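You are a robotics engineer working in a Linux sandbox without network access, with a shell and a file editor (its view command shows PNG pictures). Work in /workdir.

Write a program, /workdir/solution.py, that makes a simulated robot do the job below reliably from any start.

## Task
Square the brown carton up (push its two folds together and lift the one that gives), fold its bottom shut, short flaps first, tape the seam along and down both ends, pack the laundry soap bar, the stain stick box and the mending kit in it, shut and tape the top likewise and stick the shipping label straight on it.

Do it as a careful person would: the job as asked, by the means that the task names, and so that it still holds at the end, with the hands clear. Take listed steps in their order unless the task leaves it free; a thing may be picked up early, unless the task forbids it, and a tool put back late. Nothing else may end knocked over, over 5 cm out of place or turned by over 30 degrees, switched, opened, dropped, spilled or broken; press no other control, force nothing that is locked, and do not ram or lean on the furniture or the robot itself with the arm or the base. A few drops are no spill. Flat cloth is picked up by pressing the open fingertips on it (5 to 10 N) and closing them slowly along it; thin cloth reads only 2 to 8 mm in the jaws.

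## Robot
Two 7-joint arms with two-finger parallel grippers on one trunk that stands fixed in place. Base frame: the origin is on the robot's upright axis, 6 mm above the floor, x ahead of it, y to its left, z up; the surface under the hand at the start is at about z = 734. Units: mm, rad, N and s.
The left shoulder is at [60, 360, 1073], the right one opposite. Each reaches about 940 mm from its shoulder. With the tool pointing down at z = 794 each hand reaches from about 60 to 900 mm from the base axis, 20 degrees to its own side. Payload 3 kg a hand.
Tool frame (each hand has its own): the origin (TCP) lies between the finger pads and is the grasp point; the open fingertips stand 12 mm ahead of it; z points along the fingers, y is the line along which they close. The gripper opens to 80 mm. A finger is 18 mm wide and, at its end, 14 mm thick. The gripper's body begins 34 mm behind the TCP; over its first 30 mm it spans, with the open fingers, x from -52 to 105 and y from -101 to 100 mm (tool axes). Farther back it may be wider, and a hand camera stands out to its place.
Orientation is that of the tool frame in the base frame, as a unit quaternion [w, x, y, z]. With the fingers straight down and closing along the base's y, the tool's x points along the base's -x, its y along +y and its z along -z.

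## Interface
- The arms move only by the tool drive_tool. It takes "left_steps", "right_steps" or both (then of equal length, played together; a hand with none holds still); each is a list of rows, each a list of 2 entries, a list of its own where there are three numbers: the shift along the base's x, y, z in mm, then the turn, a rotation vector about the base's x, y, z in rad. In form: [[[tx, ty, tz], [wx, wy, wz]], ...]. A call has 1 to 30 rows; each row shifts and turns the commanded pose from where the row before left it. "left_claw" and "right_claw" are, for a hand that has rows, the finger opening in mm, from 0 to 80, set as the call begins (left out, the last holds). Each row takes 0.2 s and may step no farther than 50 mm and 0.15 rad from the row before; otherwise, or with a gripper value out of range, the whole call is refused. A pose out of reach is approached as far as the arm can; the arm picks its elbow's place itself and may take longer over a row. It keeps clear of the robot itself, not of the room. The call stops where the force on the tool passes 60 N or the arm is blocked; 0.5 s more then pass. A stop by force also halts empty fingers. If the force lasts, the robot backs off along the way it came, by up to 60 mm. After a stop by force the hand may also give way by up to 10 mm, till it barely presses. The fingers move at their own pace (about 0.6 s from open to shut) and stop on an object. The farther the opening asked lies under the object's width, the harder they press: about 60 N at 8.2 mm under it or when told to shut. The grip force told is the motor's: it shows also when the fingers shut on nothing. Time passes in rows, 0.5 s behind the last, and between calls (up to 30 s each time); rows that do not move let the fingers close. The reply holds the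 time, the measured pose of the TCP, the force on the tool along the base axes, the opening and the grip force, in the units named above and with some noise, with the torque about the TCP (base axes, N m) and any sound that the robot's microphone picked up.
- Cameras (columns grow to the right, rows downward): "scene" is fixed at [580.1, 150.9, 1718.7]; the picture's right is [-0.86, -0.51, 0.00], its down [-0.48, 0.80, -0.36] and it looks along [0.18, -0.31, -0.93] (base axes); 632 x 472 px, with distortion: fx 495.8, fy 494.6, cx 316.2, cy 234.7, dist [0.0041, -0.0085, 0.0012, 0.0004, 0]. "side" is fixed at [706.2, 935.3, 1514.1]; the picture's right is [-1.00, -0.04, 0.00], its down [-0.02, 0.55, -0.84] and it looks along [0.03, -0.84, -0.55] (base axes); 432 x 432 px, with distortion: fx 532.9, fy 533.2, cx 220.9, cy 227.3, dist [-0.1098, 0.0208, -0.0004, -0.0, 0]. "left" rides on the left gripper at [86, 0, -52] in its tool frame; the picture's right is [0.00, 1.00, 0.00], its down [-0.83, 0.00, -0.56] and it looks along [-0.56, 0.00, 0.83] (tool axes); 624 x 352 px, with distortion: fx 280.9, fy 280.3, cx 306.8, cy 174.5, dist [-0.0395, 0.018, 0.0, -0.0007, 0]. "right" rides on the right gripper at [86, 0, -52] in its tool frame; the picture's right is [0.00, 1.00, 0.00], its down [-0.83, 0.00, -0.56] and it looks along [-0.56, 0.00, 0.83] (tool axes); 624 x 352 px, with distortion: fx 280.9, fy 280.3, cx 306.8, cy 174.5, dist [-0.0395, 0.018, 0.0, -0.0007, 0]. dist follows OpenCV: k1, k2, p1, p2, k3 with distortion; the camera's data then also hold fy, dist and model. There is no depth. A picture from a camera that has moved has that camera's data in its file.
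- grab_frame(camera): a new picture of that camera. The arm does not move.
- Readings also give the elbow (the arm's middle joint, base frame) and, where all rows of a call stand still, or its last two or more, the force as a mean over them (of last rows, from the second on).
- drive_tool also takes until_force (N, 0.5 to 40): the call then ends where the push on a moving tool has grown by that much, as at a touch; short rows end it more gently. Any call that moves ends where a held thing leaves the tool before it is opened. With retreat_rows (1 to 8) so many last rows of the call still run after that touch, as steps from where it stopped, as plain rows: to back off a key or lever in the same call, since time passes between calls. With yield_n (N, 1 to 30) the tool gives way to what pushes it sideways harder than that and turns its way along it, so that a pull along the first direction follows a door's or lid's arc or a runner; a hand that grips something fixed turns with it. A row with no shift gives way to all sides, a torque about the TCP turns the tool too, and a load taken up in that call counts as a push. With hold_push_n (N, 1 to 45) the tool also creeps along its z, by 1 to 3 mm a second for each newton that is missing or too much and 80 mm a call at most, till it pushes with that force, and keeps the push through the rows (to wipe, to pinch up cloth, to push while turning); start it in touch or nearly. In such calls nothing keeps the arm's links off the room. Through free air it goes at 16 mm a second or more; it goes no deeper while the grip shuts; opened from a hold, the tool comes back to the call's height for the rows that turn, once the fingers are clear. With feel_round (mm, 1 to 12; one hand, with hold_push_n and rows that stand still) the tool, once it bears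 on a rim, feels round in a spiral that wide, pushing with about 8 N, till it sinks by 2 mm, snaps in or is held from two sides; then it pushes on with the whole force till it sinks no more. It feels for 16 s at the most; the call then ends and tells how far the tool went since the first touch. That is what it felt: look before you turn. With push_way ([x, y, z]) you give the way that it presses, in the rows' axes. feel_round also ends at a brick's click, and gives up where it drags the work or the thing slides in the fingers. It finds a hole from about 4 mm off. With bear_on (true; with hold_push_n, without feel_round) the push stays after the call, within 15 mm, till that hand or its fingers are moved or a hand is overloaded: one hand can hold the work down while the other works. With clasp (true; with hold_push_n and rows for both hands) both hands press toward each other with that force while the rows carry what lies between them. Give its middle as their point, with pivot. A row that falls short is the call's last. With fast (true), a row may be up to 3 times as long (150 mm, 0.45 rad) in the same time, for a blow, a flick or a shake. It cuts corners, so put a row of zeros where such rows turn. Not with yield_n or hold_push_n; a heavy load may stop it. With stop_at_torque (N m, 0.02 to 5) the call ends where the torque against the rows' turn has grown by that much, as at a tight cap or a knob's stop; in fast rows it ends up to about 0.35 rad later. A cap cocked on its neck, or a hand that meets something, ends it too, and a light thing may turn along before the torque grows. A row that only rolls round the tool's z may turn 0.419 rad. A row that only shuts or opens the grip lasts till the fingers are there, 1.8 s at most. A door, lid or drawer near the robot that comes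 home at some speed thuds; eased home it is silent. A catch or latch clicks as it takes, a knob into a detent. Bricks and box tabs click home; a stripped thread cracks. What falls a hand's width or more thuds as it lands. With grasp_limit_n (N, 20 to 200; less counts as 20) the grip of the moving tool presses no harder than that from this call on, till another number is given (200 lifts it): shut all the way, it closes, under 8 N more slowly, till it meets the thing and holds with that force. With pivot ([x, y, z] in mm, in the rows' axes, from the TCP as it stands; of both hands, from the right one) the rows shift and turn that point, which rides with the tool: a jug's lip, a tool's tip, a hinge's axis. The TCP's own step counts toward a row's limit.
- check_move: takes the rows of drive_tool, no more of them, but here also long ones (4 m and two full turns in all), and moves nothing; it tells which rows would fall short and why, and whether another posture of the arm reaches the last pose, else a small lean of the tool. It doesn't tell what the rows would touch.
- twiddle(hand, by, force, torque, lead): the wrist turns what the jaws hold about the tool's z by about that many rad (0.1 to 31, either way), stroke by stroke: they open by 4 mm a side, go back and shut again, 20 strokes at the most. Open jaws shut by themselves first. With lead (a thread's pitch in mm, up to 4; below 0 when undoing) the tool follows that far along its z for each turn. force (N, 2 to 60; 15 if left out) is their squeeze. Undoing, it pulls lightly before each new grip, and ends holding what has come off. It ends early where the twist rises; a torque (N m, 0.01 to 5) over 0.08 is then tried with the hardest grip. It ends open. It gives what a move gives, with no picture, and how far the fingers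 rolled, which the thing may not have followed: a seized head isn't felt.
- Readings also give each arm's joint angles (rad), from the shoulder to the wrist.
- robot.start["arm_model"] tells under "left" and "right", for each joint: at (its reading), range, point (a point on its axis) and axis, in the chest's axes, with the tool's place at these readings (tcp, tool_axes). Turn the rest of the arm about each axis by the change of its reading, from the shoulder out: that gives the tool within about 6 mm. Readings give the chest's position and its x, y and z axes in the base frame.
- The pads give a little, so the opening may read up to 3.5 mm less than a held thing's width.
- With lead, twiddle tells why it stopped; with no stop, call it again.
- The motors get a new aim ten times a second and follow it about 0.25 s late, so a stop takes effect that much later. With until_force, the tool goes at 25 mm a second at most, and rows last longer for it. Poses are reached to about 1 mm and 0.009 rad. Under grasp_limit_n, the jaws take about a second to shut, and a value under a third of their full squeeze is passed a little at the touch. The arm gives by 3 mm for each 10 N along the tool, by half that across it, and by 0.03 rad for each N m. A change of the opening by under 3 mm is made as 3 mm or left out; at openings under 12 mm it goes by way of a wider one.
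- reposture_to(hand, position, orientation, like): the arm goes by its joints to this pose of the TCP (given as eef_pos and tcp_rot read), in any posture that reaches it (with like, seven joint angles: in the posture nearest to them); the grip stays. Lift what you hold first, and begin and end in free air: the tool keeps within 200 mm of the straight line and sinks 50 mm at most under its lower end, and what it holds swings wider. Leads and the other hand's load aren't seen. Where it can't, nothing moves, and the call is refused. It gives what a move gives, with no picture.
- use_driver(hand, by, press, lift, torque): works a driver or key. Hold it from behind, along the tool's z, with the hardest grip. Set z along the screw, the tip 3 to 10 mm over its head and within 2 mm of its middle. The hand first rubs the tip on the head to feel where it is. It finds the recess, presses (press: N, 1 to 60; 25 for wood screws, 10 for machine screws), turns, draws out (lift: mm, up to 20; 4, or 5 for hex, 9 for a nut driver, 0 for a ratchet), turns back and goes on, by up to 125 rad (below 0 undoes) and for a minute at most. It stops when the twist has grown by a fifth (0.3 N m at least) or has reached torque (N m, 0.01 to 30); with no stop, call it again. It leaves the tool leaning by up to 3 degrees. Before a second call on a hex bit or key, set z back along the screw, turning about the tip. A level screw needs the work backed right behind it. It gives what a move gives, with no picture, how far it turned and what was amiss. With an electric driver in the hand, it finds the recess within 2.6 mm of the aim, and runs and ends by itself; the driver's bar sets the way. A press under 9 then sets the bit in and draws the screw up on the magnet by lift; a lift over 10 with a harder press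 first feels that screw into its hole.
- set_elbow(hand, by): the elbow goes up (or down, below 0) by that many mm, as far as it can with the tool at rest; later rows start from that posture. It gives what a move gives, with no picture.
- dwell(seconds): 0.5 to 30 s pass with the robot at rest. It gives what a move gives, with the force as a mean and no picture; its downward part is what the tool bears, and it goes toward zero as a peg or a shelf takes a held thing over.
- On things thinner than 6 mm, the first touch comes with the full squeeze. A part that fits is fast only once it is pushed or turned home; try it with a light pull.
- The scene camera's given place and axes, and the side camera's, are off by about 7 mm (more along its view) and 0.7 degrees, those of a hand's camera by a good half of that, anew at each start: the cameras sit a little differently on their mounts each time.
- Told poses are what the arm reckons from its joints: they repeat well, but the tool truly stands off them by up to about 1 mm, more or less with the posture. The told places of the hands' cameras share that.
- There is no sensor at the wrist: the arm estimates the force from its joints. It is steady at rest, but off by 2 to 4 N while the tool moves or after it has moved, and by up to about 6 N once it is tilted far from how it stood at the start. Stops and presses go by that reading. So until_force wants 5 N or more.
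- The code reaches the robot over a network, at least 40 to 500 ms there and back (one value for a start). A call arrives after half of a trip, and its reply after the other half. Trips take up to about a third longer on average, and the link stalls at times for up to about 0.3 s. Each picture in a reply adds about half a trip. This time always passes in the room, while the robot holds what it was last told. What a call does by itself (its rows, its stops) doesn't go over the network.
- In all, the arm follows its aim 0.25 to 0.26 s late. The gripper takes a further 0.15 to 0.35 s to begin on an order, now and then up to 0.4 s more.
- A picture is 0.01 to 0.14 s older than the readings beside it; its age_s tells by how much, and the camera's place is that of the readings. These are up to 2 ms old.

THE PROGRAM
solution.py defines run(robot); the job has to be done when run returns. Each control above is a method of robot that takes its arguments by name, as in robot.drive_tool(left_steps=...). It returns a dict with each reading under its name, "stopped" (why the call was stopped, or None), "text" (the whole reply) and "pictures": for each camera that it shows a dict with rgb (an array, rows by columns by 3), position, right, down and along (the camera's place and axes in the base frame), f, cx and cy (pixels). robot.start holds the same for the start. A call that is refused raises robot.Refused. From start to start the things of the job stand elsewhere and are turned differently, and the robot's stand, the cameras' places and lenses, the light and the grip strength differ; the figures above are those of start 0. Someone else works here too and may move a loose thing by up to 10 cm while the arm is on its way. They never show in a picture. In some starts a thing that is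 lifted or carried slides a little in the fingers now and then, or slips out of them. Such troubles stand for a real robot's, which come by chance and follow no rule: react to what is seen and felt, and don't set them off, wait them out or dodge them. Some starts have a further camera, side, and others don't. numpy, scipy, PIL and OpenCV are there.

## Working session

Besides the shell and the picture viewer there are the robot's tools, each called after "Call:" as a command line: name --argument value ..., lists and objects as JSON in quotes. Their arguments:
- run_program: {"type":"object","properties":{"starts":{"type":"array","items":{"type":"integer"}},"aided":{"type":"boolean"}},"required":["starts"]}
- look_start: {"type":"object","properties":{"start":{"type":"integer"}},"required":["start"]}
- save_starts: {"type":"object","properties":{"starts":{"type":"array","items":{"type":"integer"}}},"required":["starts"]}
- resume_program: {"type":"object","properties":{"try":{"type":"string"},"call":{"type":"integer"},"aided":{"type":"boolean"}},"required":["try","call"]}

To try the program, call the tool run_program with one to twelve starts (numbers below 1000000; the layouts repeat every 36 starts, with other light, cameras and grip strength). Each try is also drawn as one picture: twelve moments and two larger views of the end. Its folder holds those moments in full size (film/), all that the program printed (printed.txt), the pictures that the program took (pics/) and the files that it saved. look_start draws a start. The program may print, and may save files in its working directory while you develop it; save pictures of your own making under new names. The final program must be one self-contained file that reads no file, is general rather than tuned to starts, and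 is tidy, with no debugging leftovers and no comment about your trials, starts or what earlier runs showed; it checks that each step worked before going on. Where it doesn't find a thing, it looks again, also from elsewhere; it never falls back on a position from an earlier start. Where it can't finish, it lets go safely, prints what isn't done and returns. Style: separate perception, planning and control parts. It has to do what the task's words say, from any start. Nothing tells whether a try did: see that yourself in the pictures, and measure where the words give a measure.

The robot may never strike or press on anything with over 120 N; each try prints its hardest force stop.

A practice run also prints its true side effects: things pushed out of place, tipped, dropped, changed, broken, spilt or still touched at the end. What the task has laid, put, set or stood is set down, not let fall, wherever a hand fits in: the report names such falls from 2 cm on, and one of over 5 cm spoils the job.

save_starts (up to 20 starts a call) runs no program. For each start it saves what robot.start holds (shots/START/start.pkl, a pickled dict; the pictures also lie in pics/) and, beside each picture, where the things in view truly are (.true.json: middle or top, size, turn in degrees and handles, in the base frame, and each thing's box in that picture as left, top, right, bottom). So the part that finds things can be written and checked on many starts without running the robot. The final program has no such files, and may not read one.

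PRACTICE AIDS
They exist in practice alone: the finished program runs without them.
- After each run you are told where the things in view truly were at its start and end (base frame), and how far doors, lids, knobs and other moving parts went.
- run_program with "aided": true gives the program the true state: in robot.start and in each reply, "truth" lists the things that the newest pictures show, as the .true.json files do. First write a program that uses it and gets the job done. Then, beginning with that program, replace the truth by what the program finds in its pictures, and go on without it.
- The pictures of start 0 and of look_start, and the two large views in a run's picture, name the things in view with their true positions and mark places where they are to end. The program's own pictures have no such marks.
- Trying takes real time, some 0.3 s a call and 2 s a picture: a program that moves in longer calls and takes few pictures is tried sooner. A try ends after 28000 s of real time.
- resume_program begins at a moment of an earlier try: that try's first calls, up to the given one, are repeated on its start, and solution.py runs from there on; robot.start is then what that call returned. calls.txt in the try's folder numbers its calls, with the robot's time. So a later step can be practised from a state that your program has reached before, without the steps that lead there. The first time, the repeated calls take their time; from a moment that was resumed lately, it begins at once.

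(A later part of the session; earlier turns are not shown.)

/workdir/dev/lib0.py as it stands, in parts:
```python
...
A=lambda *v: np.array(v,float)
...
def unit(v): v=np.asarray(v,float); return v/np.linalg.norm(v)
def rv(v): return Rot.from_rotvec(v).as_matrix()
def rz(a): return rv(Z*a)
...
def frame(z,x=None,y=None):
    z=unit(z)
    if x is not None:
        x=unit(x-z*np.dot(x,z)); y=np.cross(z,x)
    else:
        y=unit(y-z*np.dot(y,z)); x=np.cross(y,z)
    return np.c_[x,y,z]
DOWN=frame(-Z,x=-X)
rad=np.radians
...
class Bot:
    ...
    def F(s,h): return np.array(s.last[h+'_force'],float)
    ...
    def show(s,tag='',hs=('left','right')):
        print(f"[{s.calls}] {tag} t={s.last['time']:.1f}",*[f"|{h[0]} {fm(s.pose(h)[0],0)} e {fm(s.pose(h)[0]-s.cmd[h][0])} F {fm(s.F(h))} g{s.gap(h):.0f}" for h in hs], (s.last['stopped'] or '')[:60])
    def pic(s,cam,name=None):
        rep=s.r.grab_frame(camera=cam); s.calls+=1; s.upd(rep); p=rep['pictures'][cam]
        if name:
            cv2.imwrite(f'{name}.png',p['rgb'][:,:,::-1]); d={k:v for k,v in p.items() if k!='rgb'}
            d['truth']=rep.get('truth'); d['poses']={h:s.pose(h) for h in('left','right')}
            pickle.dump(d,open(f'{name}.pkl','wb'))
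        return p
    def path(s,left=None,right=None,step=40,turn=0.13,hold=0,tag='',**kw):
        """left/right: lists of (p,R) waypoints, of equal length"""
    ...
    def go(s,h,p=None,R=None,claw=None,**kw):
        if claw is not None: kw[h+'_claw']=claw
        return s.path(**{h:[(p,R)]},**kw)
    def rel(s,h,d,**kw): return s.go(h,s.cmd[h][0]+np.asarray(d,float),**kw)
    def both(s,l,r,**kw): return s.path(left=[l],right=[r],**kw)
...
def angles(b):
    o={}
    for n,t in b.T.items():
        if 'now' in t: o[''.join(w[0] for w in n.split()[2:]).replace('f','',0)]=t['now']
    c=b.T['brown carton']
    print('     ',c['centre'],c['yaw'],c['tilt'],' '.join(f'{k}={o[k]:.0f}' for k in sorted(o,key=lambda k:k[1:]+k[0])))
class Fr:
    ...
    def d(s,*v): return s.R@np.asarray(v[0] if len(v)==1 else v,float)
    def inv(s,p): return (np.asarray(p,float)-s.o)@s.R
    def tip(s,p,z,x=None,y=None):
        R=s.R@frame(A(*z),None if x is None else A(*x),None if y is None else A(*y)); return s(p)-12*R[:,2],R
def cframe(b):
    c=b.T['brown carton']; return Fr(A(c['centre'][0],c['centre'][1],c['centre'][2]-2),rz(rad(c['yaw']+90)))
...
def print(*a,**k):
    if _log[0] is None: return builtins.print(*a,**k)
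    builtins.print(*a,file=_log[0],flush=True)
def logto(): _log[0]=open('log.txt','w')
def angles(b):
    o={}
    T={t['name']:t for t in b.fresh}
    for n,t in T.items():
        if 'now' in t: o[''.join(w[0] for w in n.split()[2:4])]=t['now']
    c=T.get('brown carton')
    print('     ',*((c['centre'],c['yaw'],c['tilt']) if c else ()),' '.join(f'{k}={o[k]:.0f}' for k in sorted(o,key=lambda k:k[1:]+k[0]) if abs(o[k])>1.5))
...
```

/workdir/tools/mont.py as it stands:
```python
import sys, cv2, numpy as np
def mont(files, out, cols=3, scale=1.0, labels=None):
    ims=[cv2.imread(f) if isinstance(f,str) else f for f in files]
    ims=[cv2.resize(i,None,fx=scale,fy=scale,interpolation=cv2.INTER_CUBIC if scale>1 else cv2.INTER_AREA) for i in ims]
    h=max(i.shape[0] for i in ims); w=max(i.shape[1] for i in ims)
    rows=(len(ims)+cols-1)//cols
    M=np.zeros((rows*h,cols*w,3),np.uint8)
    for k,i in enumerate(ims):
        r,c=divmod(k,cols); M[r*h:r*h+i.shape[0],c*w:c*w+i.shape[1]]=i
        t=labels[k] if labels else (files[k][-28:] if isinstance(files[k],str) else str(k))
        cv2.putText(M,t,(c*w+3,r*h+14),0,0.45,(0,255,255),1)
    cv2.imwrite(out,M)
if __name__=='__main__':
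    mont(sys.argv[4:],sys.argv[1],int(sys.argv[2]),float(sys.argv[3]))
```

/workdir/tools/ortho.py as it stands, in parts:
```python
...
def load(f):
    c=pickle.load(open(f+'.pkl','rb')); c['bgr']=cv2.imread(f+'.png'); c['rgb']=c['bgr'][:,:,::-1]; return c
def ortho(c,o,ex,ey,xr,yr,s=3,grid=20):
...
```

```bash
cd /workdir; cd $(./last); cat log.txt; python3 ../../tools/mont.py ../../v/a.png 2 1 s?.png
```

```text
      [600.0, -131.0, 739.0] -84.0 2 bw=119 lw=61 rw=61
[1] 88 t=57.3 |l 588,5,749 e 0.7,2.1,3.2 F -2.1,3.2,6.3 g44 |r 617,-271,916 e -0.0,0.2,2.6 F -1.7,-3.3,8.5 g45 
      [600.0, -129.0, 742.0] -84.0 3 bw=90 lw=90 rw=90
[2]  t=58.0 |r 617,-271,916 e 0.2,0.2,5.5 F -2.2,-3.6,13.8 g45 
      [600.0, -129.0, 742.0] -84.0 3 bw=90 lw=90 rw=90
[3]  t=59.6 |l 587,11,750 e 0.3,-2.4,3.9 F -0.6,-6.6,6.3 g44 
      [599.0, -127.0, 735.0] -84.0 0 bw=95 lw=85 rw=85
[4]  t=61.5 |l 581,74,996 e 0.5,1.3,0.0 F -1.3,-1.0,-1.3 g44 
      [593.0, -67.0, 735.0] -84.0 0 bw=116 lw=64 rw=64
[5]  t=64.9 |l 587,-6,983 e 0.4,1.0,-0.0 F -1.0,-0.5,-2.2 g44 
[6]  t=67.2 |l 586,-6,920 e -0.4,0.8,0.7 F 0.1,-0.7,-1.6 g44 
      [586.0, -35.0, 735.0] -89.0 0 bw=152 lw=28 rw=28
[7]  t=69.6 |r 622,-312,990 e 0.8,-0.4,-0.3 F -2.9,-0.7,-0.5 g45 
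      [586.0, -35.0, 735.0] -89.0 0 bw=152 lw=28 rw=28
[8]  t=73.0 |r 365,-152,1043 e 0.0,-0.6,-0.6 F 0.1,-0.1,1.3 g45 
      [586.0, -35.0, 735.0] -89.0 0 bw=152 lw=28 rw=28
[10]  t=75.1 |l 584,23,918 e 0.2,0.9,1.1 F -0.4,-0.6,-1.2 g44 
      [586.0, -35.0, 735.0] -89.0 0 bw=152 lw=28 rw=28
[11]  t=77.0 |l 581,52,910 e -0.1,1.0,0.8 F -0.5,-1.8,-1.7 g44 
      [586.0, -35.0, 735.0] -89.0 0 bw=152 lw=28
[12]  t=79.0 |l 578,78,900 e -0.1,1.1,0.7 F -1.7,-1.0,-2.7 g44 
      [586.0, -35.0, 735.0] -89.0 0 bw=152 lw=28
[13]  t=81.0 |l 575,102,883 e -0.1,1.1,0.9 F 0.7,0.0,-1.8 g44 
      [586.0, -35.0, 735.0] -89.0 0 bw=152 lw=28
[14]  t=82.9 |l 574,123,862 e 0.5,1.0,1.2 F -1.4,-1.0,-0.8 g44 
      [586.0, -35.0, 735.0] -89.0 0 bw=152 lw=28
[16]  t=85.0 |l 576,103,883 e 0.6,1.3,1.2 F -1.1,0.0,-2.2 g44 
      [586.0, -35.0, 735.0] -89.0 0 bw=152 lw=28
[17]  t=86.9 |l 578,78,900 e -0.0,1.1,0.4 F -1.6,0.2,-1.5 g44 
      [586.0, -35.0, 735.0] -89.0 0 bw=152 lw=28
[18]  t=88.9 |l 581,51,910 e -0.1,0.9,0.8 F -0.3,-0.8,-1.7 g44 
      [586.0, -35.0, 735.0] -89.0 0 bw=152 lw=28
[19]  t=90.8 |l 584,23,918 e -0.0,0.9,0.5 F -0.2,0.4,-1.8 g44 
      [586.0, -35.0, 735.0] -89.0 0 bw=152 lw=28 rw=28
[20]  t=92.8 |l 587,-6,920 e 0.2,0.8,0.3 F -0.6,-0.7,-1.5 g44 
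      [586.0, -35.0, 735.0] -89.0 0 bw=152 lw=28 rw=28
[21]  t=94.7 |l 589,-36,918 e -0.4,1.2,0.7 F -0.7,1.2,-2.5 g44 
      [586.0, -35.0, 735.0] -89.0 0 bw=152 lw=28 rw=28
[22]  t=96.7 |l 593,-64,910 e 0.1,1.3,0.6 F 1.0,0.3,-1.3 g44 
      [586.0, -35.0, 735.0] -89.0 0 bw=152 lw=28 rw=28
[24]  t=100.6 |l 593,-64,990 e 0.1,1.0,0.6 F -1.0,-1.2,-2.5 g44 
      [586.0, -35.0, 735.0] -89.0 0 bw=152 lw=28 rw=28
```

```bash
cd /workdir; cat > dev/sq.py <<'E'
def LL(W,y,z,t,x=0):
    t=rad(t); zz=A(0,-np.sin(t),-np.cos(t)); xx=A(0,-np.cos(t),np.sin(t)); return W.tip(A(x,y,z)-9*xx,zz,x=xx)
def RR(W,y,z,t,x=0):
    t=rad(t); zz=A(0,np.sin(t),-np.cos(t)); yy=A(0,np.cos(t),np.sin(t)); return W.tip(A(x,y,z)+40*yy,zz,y=yy)
def st(W,a,c):
    t=np.clip(a-25,8,56); a=rad(a); d=unit(A(240+170*np.cos(a),170*np.sin(a)))
    return LL(W,120-c+3*np.sin(a)**4,1+17*np.sin(rad(t))-(2*np.sin(rad(t-8)))+max(0,t-50),t),RR(W,-120-170*np.cos(a)-4*np.sin(a)+c*d[0],2+170*np.sin(a)-c*d[1]*.7+4*np.sin(a)**4,15)
def arc(b,W,a0,a1,c0,c1):
    n=int(abs(a1-a0)/2.5)+2
    P=[st(W,a,c) for a,c in zip(np.linspace(a0,a1,n)[1:],np.linspace(c0,c1,n)[1:])]
    b.path(left=[p[0] for p in P],right=[p[1] for p in P],hold=2,tag=str(a1)); angles(b)
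def square(b,W):
    b.both(LL(W,127,120,8),RR(W,-297,120,15),left_claw=45,right_claw=80)
    tl,zl,tr,zr=(8,3,15,8)
    b.both(LL(W,127,15,tl),RR(W,-297,20,tr),tag=None)
    b.both(LL(W,127,zl,tl),RR(W,-297,zr,tr),step=5)
    b.both(LL(W,110,zl,tl),RR(W,-280,zr,tr),step=3)
    arc(b,W,2,15,10,6); arc(b,W,15,30,6,2); arc(b,W,30,60,2,2);  arc(b,W,60,90,2,2)
E
cat > dev/e3.py <<'E'
def run(robot):
    logto(); b=Bot(robot); W=Fr(A(602,-132,733),rz(rad(6))); angles(b)
    square(b,W)
    b.go('right',*RR(W,-122,171,0),step=3,turn=.04); angles(b)
    b.rel('left',W.d(0,10,0),step=2); angles(b)
    b.rel('left',W.d(0,60,250)); angles(b)
    b.go('left',*W.tip((-200,100,260),(.5,-.3,-1),x=(-1,0,0))); b.pic('left','s0'); angles(b)
    def at(a,dz): return RR(W,-122-170*np.cos(rad(a)),8+170*np.sin(rad(a))+dz,0)
    for a in (100,110,120,130,140):
        b.path(right=[at(t,-5 if a<115 else -2) for t in np.linspace(a-10,a,6)[1:]],hold=2); angles(b)
        if np.linalg.norm(b.F('right'))>30: break
    b.pic('left','s1')
    for a in range(a-10,60,-10):
        b.path(right=[at(t,-4 if a<115 else -1) for t in np.linspace(a+10,a,6)[1:]],hold=2); angles(b)
    b.pic('left','s2')
    b.rel('right',Z*80,step=5); b.pic('left','s3'); angles(b)
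E
./mk dev/sq.py dev/e3.py
```

```text
(no output)
```

Call:
resume_program --try "runs/008_start2" --call 15 --aided true

```text
start 2: the program ran to its end; ended at 94 s after 29 calls; force stops 0; side effects: pc kit broken; picture: runs/010_start2/film.png
truly, at the start (base frame, mm): brown carton middle [602.0, -132.0, 735.0], turned -84.0 degrees; laundry soap bar middle [576.0, 73.0, 750.0], turned 175.0 degrees; brown carton inside top [557.0, -137.0, 821.0], turned -84.0 degrees; stain stick box middle [439.0, 116.0, 751.0], turned -74.0 degrees; mending kit middle [608.0, 188.0, 747.0], turned -167.0 degrees; shipping label middle [728.0, 148.0, 808.0], turned -100.0 degrees; brown carton back wall middle [618.0, -301.0, 744.0], turned to 178.0 degrees (shut 90.0, open 0.0); brown carton back top flap middle [712.0, -292.0, 744.0], turned to 0.0 degrees (shut 90.0, open 0.0); brown carton right wall middle [622.0, -336.0, 738.0], turned to 2.0 degrees (shut 90.0, open 0.0); brown carton back bottom flap middle [525.0, -310.0, 744.0], turned to 0.0 degrees (shut 90.0, open 0.0); brown carton right top flap middle [711.0, -327.0, 738.0], turned to -0.0 degrees (shut 90.0, open 0.0); brown carton right bottom flap middle [532.0, -345.0, 738.0], turned to -0.0 degrees (shut 90.0, open 0.0); brown carton left wall middle [598.0, -97.0, 741.0], turned to 2.0 degrees (shut 90.0, open 0.0); brown carton front top flap middle [695.0, -123.0, 735.0], turned to 0.0 degrees (shut 90.0, open 0.0); brown carton left top flap middle [688.0, -88.0, 741.0], turned to 0.0 degrees (shut 90.0, open 0.0); brown carton front bottom flap middle [508.0, -141.0, 735.0], turned to 0.0 degrees (shut 90.0, open 0.0)
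truly, at the end (base frame, mm): brown carton middle [600.0, -138.0, 735.0], turned -83.0 degrees; laundry soap bar middle [480.0, 331.0, 750.0], turned 180.0 degrees; brown carton inside top [556.0, -143.0, 821.0], turned -83.0 degrees; stain stick box middle [451.0, 420.0, 751.0], turned 0.0 degrees; mending kit middle [621.0, 380.0, 747.0], turned -180.0 degrees; shipping label middle [728.0, 148.0, 808.0], turned -100.0 degrees; brown carton back wall middle [608.0, -204.0, 895.0], turned to 112.9 degrees (shut 90.0, open 0.0); brown carton back top flap middle [701.0, -193.0, 895.0], turned to 0.1 degrees (shut 90.0, open 0.0); brown carton back bottom flap middle [515.0, -215.0, 895.0], turned to 0.1 degrees (shut 90.0, open 0.0); brown carton right wall middle [618.0, -292.0, 814.0], turned to 67.1 degrees (shut 90.0, open 0.0); brown carton right top flap middle [708.0, -281.0, 814.0], turned to -0.0 degrees (shut 90.0, open 0.0); brown carton right bottom flap middle [529.0, -302.0, 814.0], turned to -0.0 degrees (shut 90.0, open 0.0); brown carton left bottom flap middle [501.0, -60.0, 816.0], turned to 0.0 degrees (shut 90.0, open 0.0); brown carton left wall middle [590.0, -50.0, 816.0], turned to 67.1 degrees (shut 90.0, open 0.0); brown carton left top flap middle [679.0, -39.0, 816.0], turned to 0.0 degrees (shut 90.0, open 0.0); brown carton front top flap middle [694.0, -127.0, 735.0], turned to 0.1 degrees (shut 90.0, open 0.0)
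truly, parts that move: brown carton back wall turns from 90 (shut) to 0 (open) degrees: 178 at the start, 45 to 178 on the way, 112.9 at the end; brown carton back top flap turns from 90 (shut) to 0 (open) degrees: 0 at the start, 0 to 0.1 on the way, 0.1 at the end; brown carton right wall turns from 90 (shut) to 0 (open) degrees: 2 at the start, 2 to 135 on the way, 67.1 at the end; brown carton back bottom flap turns from 90 (shut) to 0 (open) degrees: 0 at the start, 0 to 0.1 on the way, 0.1 at the end; brown carton right top flap turns from 90 (shut) to 0 (open) degrees: -0 at the start, -0 to -0 on the way, -0 at the end; brown carton right bottom flap turns from 90 (shut) to 0 (open) degrees: -0 at the start, -0 to -0 on the way, -0 at the end; brown carton left wall turns from 90 (shut) to 0 (open) degrees: 2 at the start, 2 to 135 on the way, 67.1 at the end; brown carton front top flap turns from 90 (shut) to 0 (open) degrees: 0 at the start, 0 to 0.1 on the way, 0.1 at the end
```

```bash
cd /workdir; cd $(./last); cat log.txt; python3 ../../tools/mont.py ../../v/a.png 2 1 s?.png
```

```text
      [602.0, -132.0, 735.0] -84.0 0 bw=178 lw=2 rw=2
[1]  t=41.6 |l 587,5,864 e -0.4,0.2,-0.0 F -0.1,-0.7,-1.3 g44 |r 629,-392,875 e -0.4,0.0,0.1 F -2.1,0.3,1.9 g80 
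[3]  t=44.0 |l 587,5,747 e -1.0,0.4,0.7 F -0.8,-0.5,-0.4 g44 |r 630,-392,763 e 0.2,0.3,0.2 F -1.2,0.2,2.6 g80 
[4]  t=45.7 |l 590,-3,746 e 0.9,9.2,-0.6 F -2.7,16.3,0.2 g44 |r 629,-385,764 e 1.3,-9.6,1.4 F 0.8,-16.9,-0.8 g80 
[5] 15 t=47.9 |l 589,-2,746 e -0.3,5.6,-1.0 F -0.8,7.5,-0.8 g44 |r 628,-379,802 e 0.8,-4.7,1.2 F -1.3,-9.0,-0.1 g80 
      [600.0, -132.0, 735.0] -84.0 0 bw=165 lw=15 rw=15
[6] 30 t=50.2 |l 588,-1,746 e -0.9,3.2,-0.8 F -0.7,4.5,-1.4 g44 |r 627,-366,843 e 0.6,-3.1,0.9 F -0.9,-5.5,0.8 g80 
      [599.0, -131.0, 739.0] -84.0 2 bw=156 lw=24 rw=24
[7] 60 t=53.8 |l 587,2,748 e -1.3,1.2,0.2 F -0.3,0.5,-1.7 g44 |r 620,-302,906 e -0.2,-0.2,0.4 F -1.1,-2.5,-0.1 g80 
      [599.0, -131.0, 740.0] -83.0 1 bw=120 lw=60 rw=60
[8] 90 t=57.4 |l 587,4,752 e -0.8,1.0,0.1 F -1.3,1.0,-3.0 g44 |r 611,-219,930 e 0.2,-0.3,-0.1 F -2.0,-2.1,1.4 g80 
      [600.0, -130.0, 744.0] -83.0 4 bw=88 lw=92 rw=92
[9]  t=59.3 |r 612,-213,926 e 1.6,0.5,10.4 F 0.3,-2.2,18.9 g80 
      [601.0, -130.0, 742.0] -83.0 4 bw=87 lw=93 rw=93
[10]  t=60.9 |l 586,14,752 e -0.2,0.8,0.6 F -2.3,-1.2,-1.5 g44 
      [601.0, -129.0, 735.0] -83.0 0 bw=94 lw=86 rw=86
[11]  t=62.8 |l 579,73,1002 e -1.5,0.5,0.1 F -1.8,0.5,-1.3 g44 
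      [601.0, -129.0, 735.0] -83.0 0 bw=94 lw=86 rw=86
[12]  t=66.4 |l 387,-51,1003 e -0.5,0.2,-0.5 F -0.2,0.9,-1.5 g44 
      [601.0, -128.0, 735.0] -83.0 0 bw=94 lw=86 rw=86
[14]  t=68.4 |r 608,-184,921 e 0.7,0.4,5.9 F -1.9,-1.8,12.8 g80 
      [601.0, -128.0, 735.0] -83.0 0 bw=84 lw=96 rw=96
[15]  t=70.4 |r 605,-155,910 e 0.2,0.5,2.8 F -0.9,-0.1,8.6 g80 
      [602.0, -143.0, 735.0] -83.0 0 bw=69 lw=111 rw=111
[16]  t=72.3 |r 602,-129,900 e -0.2,-0.1,1.5 F 0.3,-0.7,6.5 g80 
      [602.0, -140.0, 735.0] -83.0 0 bw=60 lw=120 rw=120
[17]  t=74.3 |r 599,-105,882 e 0.3,-0.0,0.6 F -1.5,-0.3,4.7 g80 
      [603.0, -141.0, 735.0] -83.0 0 bw=50 lw=130 rw=130
[18]  t=76.2 |r 599,-84,872 e 2.2,-0.1,11.8 F -0.7,-5.5,21.5 g80 
      [604.0, -131.0, 735.0] -83.0 0 bw=45 lw=135 rw=135
[20]  t=78.3 |r 599,-105,883 e -0.1,-0.3,0.5 F -0.1,-0.5,2.4 g80 
      [603.0, -141.0, 735.0] -83.0 0 bw=50 lw=130 rw=130
[21]  t=80.2 |r 601,-129,900 e -0.4,-0.3,0.7 F -0.8,1.4,1.8 g80 
      [602.0, -143.0, 735.0] -83.0 0 bw=60 lw=120 rw=120
[22]  t=82.2 |r 605,-156,910 e 0.1,-0.3,0.8 F -1.0,0.0,1.1 g80 
      [604.0, -152.0, 735.0] -83.0 0 bw=68 lw=112 rw=112
[23]  t=84.2 |r 608,-184,918 e 0.1,-0.1,1.6 F -1.7,2.1,4.8 g80 
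      [604.0, -154.0, 735.0] -83.0 0 bw=77 lw=103 rw=103
[24]  t=86.1 |r 611,-214,922 e 0.4,-0.2,3.1 F 1.1,0.7,6.4 g80 
      [604.0, -154.0, 735.0] -83.0 0 bw=87 lw=93 rw=93
[25]  t=88.1 |r 614,-244,921 e 0.5,-0.9,4.6 F 1.0,-2.0,9.1 g80 
      [604.0, -154.0, 735.0] -83.0 0 bw=98 lw=82 rw=82
[26]  t=90.0 |r 616,-271,909 e -0.8,-0.0,0.3 F -0.3,1.4,2.5 g80 
      [600.0, -138.0, 735.0] -83.0 0 bw=113 lw=67 rw=67
[28]  t=93.9 |r 616,-272,990 e -0.1,-0.1,0.8 F -1.5,-1.4,-0.8 g80 
      [600.0, -138.0, 735.0] -83.0 0 bw=113 lw=67 rw=67
```

```bash
cd /workdir; cat > dev/e3.py <<'E'
def run(robot):
    logto(); b=Bot(robot); W=Fr(A(602,-132,733),rz(rad(6))); angles(b)
    def at(a,dz): return RR(W,-122-170*np.cos(rad(a)),8+170*np.sin(rad(a))+dz,0)
    def sweep(a0,a1,dz): b.path(right=[at(t,dz) for t in np.linspace(a0,a1,int(abs(a1-a0)/3)+2)[1:]],hold=2); angles(b)
    b.cmd['right']=at(130,-2)
    sweep(130,135,-2)
    for k in range(2): b.last=b.r.dwell(seconds=30); b.show('dwell',['right'])
    sweep(135,75,1); b.rel('right',Z*10); angles(b)
    b.r.dwell(seconds=30); b.rel('right',Z*1); angles(b)
    for rep in range(2):
        W=cframe(b); a=b.T['brown carton left wall']['now']
        b.go('right',*at(a,-6),step=3); sweep(a,100,-6); W=cframe(b); sweep(100,134,-2); sweep(134,75,1); b.rel('right',Z*10); angles(b)
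    W=cframe(b); a=b.T['brown carton left wall']['now']
    b.go('right',*at(a,-6),step=3); sweep(a,90,-6); W=cframe(b)
    # left bottom flap, hinge x=-47,y=122
    def fl(a,r=70):
        a=rad(a); d=A(-np.cos(a),-np.sin(a),0); n=A(-np.sin(a),np.cos(a),0)
        return W.tip(A(-47,122,85)+r*d+10*n*np.cos(a)**2+2*n,(1,-.15,-.25),x=(0,0,-1))
    b.go('left',*W.tip((-200,150,160),(1,-.15,-.5),x=(0,0,-1)),claw=0)
    b.go('left',*W.tip((-170,145,85),(1,-.15,-.25),x=(0,0,-1)))
    b.go('left',*fl(-10)); b.pic('left','s0')
    for amax in (45,90,120):
        b.path(left=[fl(a) for a in range(0,amax+1,5)],hold=2); b.pic('left'); angles(b)
        b.path(left=[fl(a) for a in range(amax,-11,-5)],hold=2); angles(b)
    b.pic('left','s1')
    b.path(left=[fl(a) for a in range(0,amax+1,5)],hold=2); angles(b)
    b.r.dwell(seconds=30)
    b.path(left=[fl(a) for a in range(amax,-11,-5)],hold=2); angles(b)
    b.path(left=[fl(a) for a in range(0,amax+1,5)],hold=2); angles(b)
    b.rel('right',W.d(0,-80,30),step=5); b.pic('left','s2'); angles(b)
    b.rel('left',W.d(-120,0,0),step=5); b.pic('left','s3'); angles(b)
E
./mk dev/sq.py dev/e3.py
```

```text
(no output)
```

Call:
resume_program --try "runs/010_start2" --call 32 --aided true

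```text
start 2: the program crashed; ended at 174 s after 7 calls; force stops 0; side effects: pc kit broken; picture: runs/011_start2/film.png
truly, at the start (base frame, mm): brown carton middle [602.0, -132.0, 735.0], turned -84.0 degrees; laundry soap bar middle [576.0, 73.0, 750.0], turned 175.0 degrees; brown carton inside top [557.0, -137.0, 821.0], turned -84.0 degrees; stain stick box middle [439.0, 116.0, 751.0], turned -74.0 degrees; mending kit middle [608.0, 188.0, 747.0], turned -167.0 degrees; shipping label middle [728.0, 148.0, 808.0], turned -100.0 degrees; brown carton back wall middle [618.0, -301.0, 744.0], turned to 178.0 degrees (shut 90.0, open 0.0); brown carton back top flap middle [712.0, -292.0, 744.0], turned to 0.0 degrees (shut 90.0, open 0.0); brown carton right wall middle [622.0, -336.0, 738.0], turned to 2.0 degrees (shut 90.0, open 0.0); brown carton back bottom flap middle [525.0, -310.0, 744.0], turned to 0.0 degrees (shut 90.0, open 0.0); brown carton right top flap middle [711.0, -327.0, 738.0], turned to -0.0 degrees (shut 90.0, open 0.0); brown carton right bottom flap middle [532.0, -345.0, 738.0], turned to -0.0 degrees (shut 90.0, open 0.0); brown carton left wall middle [598.0, -97.0, 741.0], turned to 2.0 degrees (shut 90.0, open 0.0); brown carton front top flap middle [695.0, -123.0, 735.0], turned to 0.0 degrees (shut 90.0, open 0.0); brown carton left top flap middle [688.0, -88.0, 741.0], turned to 0.0 degrees (shut 90.0, open 0.0); brown carton front bottom flap middle [508.0, -141.0, 735.0], turned to 0.0 degrees (shut 90.0, open 0.0)
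truly, at the end (base frame, mm): brown carton middle [602.0, -143.0, 735.0], turned -84.0 degrees; laundry soap bar middle [480.0, 331.0, 750.0], turned 180.0 degrees; brown carton inside top [557.0, -148.0, 821.0], turned -84.0 degrees; stain stick box middle [451.0, 420.0, 751.0], turned 0.0 degrees; mending kit middle [621.0, 380.0, 747.0], turned -180.0 degrees; shipping label middle [728.0, 148.0, 808.0], turned -100.0 degrees; brown carton right wall middle [615.0, -265.0, 821.0], turned to 89.0 degrees (shut 90.0, open 0.0); brown carton back wall middle [602.0, -146.0, 908.0], turned to 91.0 degrees (shut 90.0, open 0.0); brown carton right top flap middle [705.0, -255.0, 821.0], turned to 0.0 degrees (shut 90.0, open 0.0); brown carton right bottom flap middle [526.0, -275.0, 821.0], turned to 0.0 degrees (shut 90.0, open 0.0); brown carton back top flap middle [695.0, -135.0, 908.0], turned to 0.1 degrees (shut 90.0, open 0.0); brown carton back bottom flap middle [509.0, -156.0, 908.0], turned to 0.1 degrees (shut 90.0, open 0.0); brown carton left bottom flap middle [499.0, -33.0, 822.0], turned to -0.0 degrees (shut 90.0, open 0.0); brown carton front top flap middle [695.0, -132.0, 735.0], turned to 0.1 degrees (shut 90.0, open 0.0); brown carton front bottom flap middle [508.0, -153.0, 735.0], turned to 0.1 degrees (shut 90.0, open 0.0); brown carton left wall middle [588.0, -23.0, 822.0], turned to 89.0 degrees (shut 90.0, open 0.0)
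truly, parts that move: brown carton back wall turns from 90 (shut) to 0 (open) degrees: 178 at the start, 45 to 178 on the way, 91 at the end; brown carton back top flap turns from 90 (shut) to 0 (open) degrees: 0 at the start, 0 to 0.1 on the way, 0.1 at the end; brown carton right wall turns from 90 (shut) to 0 (open) degrees: 2 at the start, 2 to 135 on the way, 89 at the end; brown carton back bottom flap turns from 90 (shut) to 0 (open) degrees: 0 at the start, 0 to 0.1 on the way, 0.1 at the end; brown carton right top flap turns from 90 (shut) to 0 (open) degrees: -0 at the start, -0 to -0 on the way, 0 at the end; brown carton right bottom flap turns from 90 (shut) to 0 (open) degrees: -0 at the start, -0 to -0 on the way, 0 at the end; brown carton left wall turns from 90 (shut) to 0 (open) degrees: 2 at the start, 2 to 135 on the way, 89 at the end; brown carton front top flap turns from 90 (shut) to 0 (open) degrees: 0 at the start, 0 to 0.1 on the way, 0.1 at the end
Traceback (most recent call last):
  File "solution.py", line 160, in run
    W=cframe(b); a=b.T['brown carton left wall']['now']
  File "solution.py", line 113, in cframe
    c=b.T['brown carton']; return Fr(A(c['centre'][0],c['centre'][1],c['centre'][2]-2),rz(rad(c['yaw']+90)))
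      ~~~^^^^^^^^^^^^^^^^
KeyError: 'brown carton'
```

```bash
cd /workdir; sed -n 30,33p runs/010*/calls.txt; cd $(./last); cat log.txt; python3 ../../tools/mont.py ../../v/a.png 2 1 s?.png
```

```text
30 70.4 s drive_tool
31 72.3 s drive_tool
32 74.3 s drive_tool
33 76.2 s drive_tool
      bw=50 lw=130 rw=130
[1]  t=75.7 |r 598,-94,872 e -0.1,-0.1,1.0 F 0.6,-2.5,5.9 g80 
      bw=45 lw=135 rw=135
[1] dwell t=106.2 |r 598,-94,872 e -0.2,0.0,1.0 F 0.4,-2.5,6.1 g80 
[1] dwell t=136.8 |r 598,-94,872 e -0.3,0.1,1.0 F 0.3,-2.4,6.1 g80 
[2]  t=141.9 |r 616,-258,922 e 0.3,-0.9,3.7 F -0.8,0.3,7.1 g80 
      bw=91 lw=89 rw=89
[3]  t=142.7 |r 615,-257,928 e -0.1,0.1,0.2 F -0.6,0.3,0.9 g80 
      bw=91 lw=89 rw=89
[4]  t=174.2 |r 615,-257,929 e -0.3,0.3,0.2 F -0.6,-0.9,0.5 g80 
      bw=91 lw=89 rw=89[ WARN:0@0.009] global loadsave.cpp:275 findDecoder imread_('s?.png'): can't open/read file: check file path/integrity
Traceback (most recent call last):
  File "/workdir/runs/011_start2/../../tools/mont.py", line 14, in <module>
    mont(sys.argv[4:],sys.argv[1],int(sys.argv[2]),float(sys.argv[3]))
    ~~~~^^^^^^^^^^^^^^^^^^^^^^^^^^^^^^^^^^^^^^^^^^^^^^^^^^^^^^^^^^^^^^
  File "/workdir/runs/011_start2/../../tools/mont.py", line 4, in mont
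    ims=[cv2.resize(i,None,fx=scale,fy=scale,interpolation=cv2.INTER_CUBIC if scale>1 else cv2.INTER_AREA) for i in ims]
         ~~~~~~~~~~^^^^^^^^^^^^^^^^^^^^^^^^^^^^^^^^^^^^^^^^^^^^^^^^^^^^^^^^^^^^^^^^^^^^^^^^^^^^^^^^^^^^^^^
cv2.error: OpenCV(4.12.0) /io/opencv/modules/imgproc/src/resize.cpp:4208: error: (-215:Assertion failed) !ssize.empty() in function 'resize'
```

```bash
cd /workdir; python3 - <<'E'
s=open('dev/e3.py').read()
a=s.index("    for k in range(2)"); c=s.index("    # left bottom")
s=s[:a]+"""    b.rel('right',Z*80,step=5); angles(b)
    b.go('left',*W.tip((-230,60,200),(1,-.15,-.7),x=(0,0,-1)),claw=0); b.pic('left')
    W=cframe(b); a=b.T['brown carton left wall']['now']
    b.go('right',*at(a,10)); b.go('right',*at(a,-6),step=3); sweep(a,90,-6); b.rel('right',Z*20,step=3); angles(b); b.rel('right',-Z*20,step=3); W=cframe(b)
"""+s[c:]
open('dev/e3.py','w').write(s)
E
./mk dev/sq.py dev/e3.py
```

```text
(no output)
```

Call:
resume_program --try "runs/010_start2" --call 32 --aided true

```text
start 2: the program ran to its end; ended at 151 s after 33 calls; force stops 0; side effects: pc kit broken; picture: runs/012_start2/film.png
truly, at the start (base frame, mm): brown carton middle [602.0, -132.0, 735.0], turned -84.0 degrees; laundry soap bar middle [576.0, 73.0, 750.0], turned 175.0 degrees; brown carton inside top [557.0, -137.0, 821.0], turned -84.0 degrees; stain stick box middle [439.0, 116.0, 751.0], turned -74.0 degrees; mending kit middle [608.0, 188.0, 747.0], turned -167.0 degrees; shipping label middle [728.0, 148.0, 808.0], turned -100.0 degrees; brown carton back wall middle [618.0, -301.0, 744.0], turned to 178.0 degrees (shut 90.0, open 0.0); brown carton back top flap middle [712.0, -292.0, 744.0], turned to 0.0 degrees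 (shut 90.0, open 0.0); brown carton right wall middle [622.0, -336.0, 738.0], turned to 2.0 degrees (shut 90.0, open 0.0); brown carton back bottom flap middle [525.0, -310.0, 744.0], turned to 0.0 degrees (shut 90.0, open 0.0); brown carton right top flap middle [711.0, -327.0, 738.0], turned to -0.0 degrees (shut 90.0, open 0.0); brown carton right bottom flap middle [532.0, -345.0, 738.0], turned to -0.0 degrees (shut 90.0, open 0.0); brown carton left wall middle [598.0, -97.0, 741.0], turned to 2.0 degrees (shut 90.0, open 0.0); brown carton front top flap middle [695.0, -123.0, 735.0], turned to 0.0 degrees (shut 90.0, open 0.0); brown carton left top flap middle [688.0, -88.0, 741.0], turned to 0.0 degrees (shut 90.0, open 0.0); brown carton front bottom flap middle [508.0, -141.0, 735.0], turned to 0.0 degrees (shut 90.0, open 0.0)
truly, at the end (base frame, mm): brown carton middle [668.0, -154.0, 735.0], turned -89.0 degrees; laundry soap bar middle [480.0, 331.0, 750.0], turned 180.0 degrees; brown carton inside top [623.0, -154.0, 821.0], turned -89.0 degrees; stain stick box middle [451.0, 420.0, 751.0], turned 0.0 degrees; mending kit middle [621.0, 380.0, 747.0], turned -180.0 degrees; shipping label middle [728.0, 148.0, 808.0], turned -100.0 degrees; brown carton back bottom flap middle [575.0, -247.0, 881.0], turned to 0.1 degrees (shut 90.0, open 0.0); brown carton back wall middle [669.0, -246.0, 881.0], turned to 123.0 degrees (shut 90.0, open 0.0); brown carton left bottom flap middle [577.0, -80.0, 808.0], turned to 1.1 degrees (shut 90.0, open 0.0); brown carton right bottom flap middle [580.0, -323.0, 807.0], turned to -0.0 degrees (shut 90.0, open 0.0); brown carton right wall middle [670.0, -322.0, 807.0], turned to 57.0 degrees (shut 90.0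, open 0.0); brown carton back top flap middle [763.0, -245.0, 881.0], turned to 0.1 degrees (shut 90.0, open 0.0); brown carton front bottom flap middle [574.0, -155.0, 735.0], turned to 0.1 degrees (shut 90.0, open 0.0); brown carton right top flap middle [759.0, -321.0, 807.0], turned to -0.0 degrees (shut 90.0, open 0.0); brown carton left wall middle [667.0, -79.0, 809.0], turned to 57.0 degrees (shut 90.0, open 0.0); brown carton front top flap middle [762.0, -153.0, 735.0], turned to 0.1 degrees (shut 90.0, open 0.0)
truly, parts that move: brown carton back wall turns from 90 (shut) to 0 (open) degrees: 178 at the start, 45 to 178 on the way, 123 at the end; brown carton back top flap turns from 90 (shut) to 0 (open) degrees: 0 at the start, 0 to 0.1 on the way, 0.1 at the end; brown carton right wall turns from 90 (shut) to 0 (open) degrees: 2 at the start, 2 to 135 on the way, 57 at the end; brown carton back bottom flap turns from 90 (shut) to 0 (open) degrees: 0 at the start, 0 to 0.1 on the way, 0.1 at the end; brown carton right top flap turns from 90 (shut) to 0 (open) degrees: -0 at the start, -0 to -0 on the way, -0 at the end; brown carton right bottom flap turns from 90 (shut) to 0 (open) degrees: -0 at the start, -0 to -0 on the way, -0 at the end; brown carton left wall turns from 90 (shut) to 0 (open) degrees: 2 at the start, 2 to 135 on the way, 57 at the end; brown carton front top flap turns from 90 (shut) to 0 (open) degrees: 0 at the start, 0 to 0.1 on the way, 0.1 at the end
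```

```bash
cd /workdir; cd $(./last); cat log.txt; python3 ../../tools/mont.py ../../v/a.png 2 1 s?.png
```

```text
      [603.0, -141.0, 735.0] -83.0 0 bw=50 lw=130 rw=130
[1]  t=75.7 |r 598,-94,872 e -0.1,-0.1,1.0 F 0.6,-2.5,5.9 g80 
      [603.0, -141.0, 735.0] -83.0 0 bw=45 lw=135 rw=135
[2]  t=79.4 |r 598,-94,952 e -0.4,0.0,0.5 F -0.3,0.6,-0.1 g80 
      [602.0, -141.0, 735.0] -83.0 0 bw=101 lw=79 rw=79
[3]  t=81.0 |l 358,-96,941 e 0.5,0.4,0.9 F -1.2,0.8,-0.4 g23 
[5]  t=82.6 |r 615,-257,930 e -1.2,-0.5,0.9 F 0.5,0.7,2.1 g80 
[6]  t=84.4 |r 616,-257,915 e -0.4,-0.8,1.8 F 1.0,-0.6,3.4 g80 
[7]  t=86.1 |r 612,-223,918 e 0.0,-0.3,1.0 F 0.5,-3.0,2.0 g80 
      [600.0, -118.0, 735.0] -83.0 0 bw=107 lw=73 rw=73
[8]  t=88.1 |r 612,-223,937 e -0.1,-0.3,0.4 F -0.6,-0.9,0.4 g80 
      [600.0, -118.0, 735.0] -83.0 0 bw=107 lw=73 rw=73
[9]  t=90.0 |r 612,-223,918 e 0.2,-0.4,0.6 F -0.3,0.5,1.1 g80 
[10]  t=91.9 |l 372,6,899 e 0.0,-0.9,0.7 F -1.6,0.4,0.5 g0 
   SHORT left [-25.    1.5  65.7]
[11]  t=93.5 |l 377,7,887 e 0.0,0.0,0.0 F -0.9,-0.4,-1.1 g0 
   SHORT left [-53.9  -4.7  44.3]
[12]  t=94.4 |l 404,8,865 e 0.0,0.0,0.0 F -2.3,1.8,-1.7 g0 
   SHORT left [-74.4  61.7  44.3]
[14]  t=95.3 |l 404,8,865 e 0.0,0.0,0.0 F -2.1,1.8,-1.7 g0 
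      [600.0, -118.0, 735.0] -83.0 0 bw=107 lw=73 rw=73
   SHORT left [-52.1  -4.7  43.9]
[16]  t=96.1 |l 405,8,865 e 0.0,0.0,0.0 F -1.9,0.2,-0.4 g0 
      [600.0, -118.0, 735.0] -83.0 0 bw=107 lw=73 rw=73
   SHORT left [-128.1   80.2   43.9]
[17]  t=96.9 |l 405,8,865 e 0.0,0.0,0.0 F -2.1,0.2,-0.6 g0 
      [600.0, -118.0, 735.0] -83.0 0 bw=107 lw=73 rw=73
   SHORT left [-52.2  -4.8  43.9]
[19]  t=97.7 |l 405,8,865 e 0.0,0.0,0.0 F -2.1,0.2,-0.7 g0 
      [600.0, -118.0, 735.0] -83.0 0 bw=107 lw=73 rw=73
   SHORT left [-160.1   69.1   43.9]
[20]  t=98.5 |l 405,8,865 e 0.0,0.0,0.0 F -1.9,0.2,-0.6 g0 
      [600.0, -118.0, 735.0] -83.0 0 bw=107 lw=73 rw=73
   SHORT left [-51.2   1.1  43.9]
   SHORT left [-51.2   1.1  43.6]
[23]  t=100.5 |l 406,14,864 e 0.0,0.0,0.0 F -0.7,0.5,-0.8 g0 
      [600.0, -118.0, 735.0] -83.0 0 bw=107 lw=73 rw=73
   SHORT left [-159.1   74.9   43.6]
[25]  t=101.3 |l 406,14,864 e 0.0,0.0,0.0 F -0.6,0.5,-0.8 g0 
      [600.0, -118.0, 735.0] -83.0 0 bw=107 lw=73 rw=73
   SHORT left [-50.2   6.9  43.6]
   SHORT left [-50.5   6.8  43.7]
[27]  t=133.8 |l 407,20,865 e 0.0,0.0,0.0 F -0.9,0.5,-0.7 g0 
      [600.0, -118.0, 735.0] -83.0 0 bw=107 lw=73 rw=73
[28]  t=141.3 |l 565,-61,821 e -0.2,-0.2,0.3 F -1.8,0.7,2.2 g0 
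      [668.0, -154.0, 735.0] -89.0 0 bw=123 lw=57 rw=57
[29]  t=145.4 |r 620,-302,949 e -1.2,-0.3,1.6 F -0.5,0.8,1.2 g80 
      [668.0, -154.0, 735.0] -89.0 0 bw=123 lw=57 rw=57
[31]  t=150.9 |l 446,-75,821 e -0.4,0.4,0.0 F 0.1,0.6,-1.6 g0 
      [668.0, -154.0, 735.0] -89.0 0 bw=123 lw=57 rw=57
```

```bash
cd /workdir
cat > dev/kin.py <<'E'
from lib0 import *
class Kin:
    def __init__(s,start,h):
        m=start['arm_model'][h]; o=np.array(start['chest position'])
        s.q0=np.array(m['at']); s.lo,s.hi=np.array(m['range']).T; s.P=np.array(m['point'])+o; s.Ax=np.array([unit(a) for a in m['axis']])
        s.tcp=np.array(m['tcp'])+o; s.R0=np.array(m['tool_axes']).T
        s.K=[np.cross(np.eye(3),a) for a in s.Ax]; s.K2=[k@k for k in s.K]
    def fk(s,q):
        R=np.eye(3); t=np.zeros(3); P=[]; Ax=[]
        for i in range(7):
            P.append(R@s.P[i]+t); Ax.append(R@s.Ax[i]); a=q[i]-s.q0[i]
            Q=np.eye(3)+np.sin(a)*s.K[i]+(1-np.cos(a))*s.K2[i]
            t=t+R@(s.P[i]-Q@s.P[i]); R=R@Q
        return R@s.tcp+t,R@s.R0,np.array(P),np.array(Ax)
    def ik(s,p,R,q,it=60,ns=0.15):
        q=q.copy(); mid=(s.lo+s.hi)/2; half=(s.hi-s.lo)/2
        for k in range(it):
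            t,Q,P,Ax=s.fk(q); e=np.r_[(p-t)/300,cv2.Rodrigues(R@Q.T)[0].ravel()]
            J=np.r_[np.cross(Ax,t-P).T/300,Ax.T]
            Jp=J.T@np.linalg.inv(J@J.T+1e-3*np.eye(6))
            u=(q-mid)/half; g=-ns*(u**5*3+.1*u) if k<it-8 else np.zeros(7)
            d=Jp@e+g-Jp@(J@g); n=np.abs(d).max()
            q=np.clip(q+d*min(1,.4/max(n,1e-9)),s.lo+.02,s.hi-.02)
        t,Q,_,_=s.fk(q)
        return q,np.linalg.norm(p-t)+300*np.linalg.norm(cv2.Rodrigues(R@Q.T)[0])
    def margin(s,q): return np.minimum(q-s.lo,s.hi-q).min()
E
cd dev; python3 - <<'E'
from kin import *
st=pickle.load(open('../shots/11/start.pkl','rb'))
K=Kin(st,'right')
print(K.fk(A(0.152, 0.569, 0.014, 1.7, -0.051, 0.688, 0.201))[0])
def reach(K,p,R):
    q=K.q0; p0,R0=K.fk(q)[:2]; w=Rot.from_matrix(R@R0.T).as_rotvec()
    for t in np.linspace(0,1,6)[1:]: q,e=K.ik(p0+(p-p0)*t,rv(w*t)@R0,q,it=14 if t<1 else 30)
    return q,e
def table(K,name,R,z):
    print(name,'z',z)
    ys=range(200,-601,-100); print('     '+' '.join(f'{y:6d}' for y in ys))
    for x in range(900,299,-100):
        r=[]
        for y in ys:
            q,e=reach(K,A(x,y,z),R); m=np.minimum(q-K.lo,K.hi-q)
            r.append('     -' if e>3 else f'{m.min():4.1f}j{m.argmin()+1}')
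        print(x,' ',' '.join(r))
table(K,'down',DOWN,760)
table(K,'down',DOWN,1020)
table(K,'+x cam left',frame(X,x=Y),1050)
table(K,'+x cam up',frame(X,x=Z),1050)
table(K,'+y cam up',frame(Y,x=Z),1050)
table(K,'+y cam up',frame(Y,x=Z),870)
E
```

```text
[ 762.4 -246.3  923.9]
down z 760
        200    100      0   -100   -200   -300   -400   -500   -600
900        -      -      -      -      -      -      -      -      -
800        -      -      -  0.5j2  0.6j2  0.7j2  0.7j2  0.6j2  0.5j2
700        -  0.5j2  0.7j2  0.9j2  0.9j2  1.0j2  1.0j2  0.9j2  0.9j2
600    0.5j2  0.8j2  1.0j2  1.0j4  0.9j4  0.8j4  0.8j4  0.9j4  1.0j4
500    0.8j2  1.0j2  0.9j4  0.7j4  0.6j4  0.5j4  0.5j4  0.6j4  0.7j4
400    0.9j2  0.9j4  0.7j4  0.4j4  0.3j4  0.2j4  0.2j4  0.3j4  0.4j4
300    1.0j7  0.7j4  0.5j4  0.2j4  0.0j4      -      -  0.0j4  0.2j4
down z 1020
        200    100      0   -100   -200   -300   -400   -500   -600
900        -      -      -      -      -      -      -      -      -
800        -      -      -  0.6j4  1.0j4  1.0j2  1.0j2  1.0j2  0.7j4
700        -  0.5j4  1.1j2  1.2j2  1.3j2  1.3j4  1.3j4  1.3j4  1.3j2
600    0.7j4  1.2j2  1.3j4  1.1j4  1.0j4  0.9j4  0.9j4  0.9j4  1.1j4
500    1.1j7  1.2j7  1.0j4  0.8j4  0.6j4  0.6j4  0.5j4  0.6j4  0.7j4
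400    1.0j7  1.0j4  0.7j4  0.5j4  0.4j4  0.3j4  0.3j4  0.3j4  0.5j4
300    0.8j7  0.8j4  0.5j4  0.3j4  0.1j4  0.0j4  0.0j4  0.1j4  0.3j4
+x cam left z 1050
        200    100      0   -100   -200   -300   -400   -500   -600
900        -      -      -  0.0j6      -      -      -  0.1j5  0.4j5
800        -      -  0.1j6      -      -      -      -  0.0j5  0.3j5
700        -      -      -      -      -      -      -  0.1j5  0.3j5
600        -  0.1j6      -      -      -      -      -      -  0.5j5
500        -  0.0j6  0.1j6      -      -      -      -      -      -
400        -      -  0.2j6      -      -      -      -      -      -
300        -      -      -  0.1j6  0.0j4      -      -      -      -
+x cam up z 1050
        200    100      0   -100   -200   -300   -400   -500   -600
900        -      -  0.6j2  0.5j5  0.2j5      -      -      -      -
800    0.5j2  0.8j2  0.6j5  0.4j5  0.1j5      -      -      -      -
700    0.9j2  0.8j5  0.6j5  0.3j5  0.1j5      -      -      -      -
600    0.9j5  0.8j5  0.6j5  0.4j5  0.2j5      -      -      -      -
500    0.9j5  0.8j4  0.6j4  0.4j4  0.2j4      -      -      -      -
400    1.0j5  0.7j4  0.4j4  0.2j4      -      -      -      -      -
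300    1.0j4  0.6j4  0.3j4  0.0j4      -      -      -      -  0.1j6
+y cam up z 1050
        200    100      0   -100   -200   -300   -400   -500   -600
900        -      -      -      -      -      -      -      -      -
800        -  0.6j2  0.8j2  0.9j2  0.9j2  0.8j2  0.7j2      -      -
700    0.8j2  1.0j2  1.1j2  1.2j2  1.2j2  1.1j2  1.0j2  0.9j2  0.5j2
600    1.1j2  1.0j5  1.0j4  0.9j4  0.9j4  1.0j4  1.1j4  1.0j6  0.9j6
500    0.8j5  0.8j4  0.7j4  0.6j4  0.6j4  0.7j4  0.8j4  0.9j6  0.8j6
400    0.6j5  0.6j4  0.4j4  0.3j4  0.3j4  0.4j4  0.6j4  0.8j4  0.8j6
300    0.4j5  0.4j4  0.1j4      -      -  0.1j4  0.3j4  0.6j4  0.8j6
+y cam up z 870
        200    100      0   -100   -200   -300   -400   -500   -600
900        -      -      -      -      -      -      -      -      -
800        -      -  0.4j2  0.5j2  0.5j2  0.4j2      -      -      -
700    0.5j2  0.6j2  0.7j2  0.8j2  0.8j2  0.8j2  0.7j2  0.5j2      -
600    0.7j2  0.8j2  0.9j2  1.0j2  1.0j2  1.0j2  0.9j2  0.8j2  0.6j2
500    0.8j2  1.0j5  0.8j4  0.7j4  0.7j4  0.8j4  0.9j4  0.9j2  0.8j2
400    0.7j5  0.7j4  0.5j4  0.4j4  0.4j4  0.5j4  0.7j4  0.9j4  0.9j2
300    0.5j5  0.5j4  0.3j4  0.2j4  0.2j4  0.3j4  0.5j4  0.7j4  1.0j2
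```

```bash
cd /workdir/dev; python3 - <<'E'
import sys; sys.path.insert(0,'/workdir/tools')
from ortho import *
from mont import mont
G=Fr(A(658,-476,744),rz(rad(14)))
ims=[]
c=load('../runs/004_start11/gun0'); print(G.inv(c['position']), G.inv(A(572,-516,773)))
a=ortho(c,G(0,0,54),G.d(X),-G.d(Y),(-170,180),(-80,80),4)
ims=[]
for n in ('gun2','gun4'):
    c=load('../runs/004_start11/'+n); print(G.inv(c['position']))
    ims.append(ortho(c,G(0,0,54),G.d(X),-G.d(Y),(70,170),(-20,80),7,10))
cv2.imwrite('../v/a.png',np.vstack([a,np.hstack(ims)[:,:1400]]))
E
```

```text
[ 19.    0.3 344.6] [-93.1 -18.   29. ]
[113.   68.  130.2]
[  76.4 -143.8  125.5]
```

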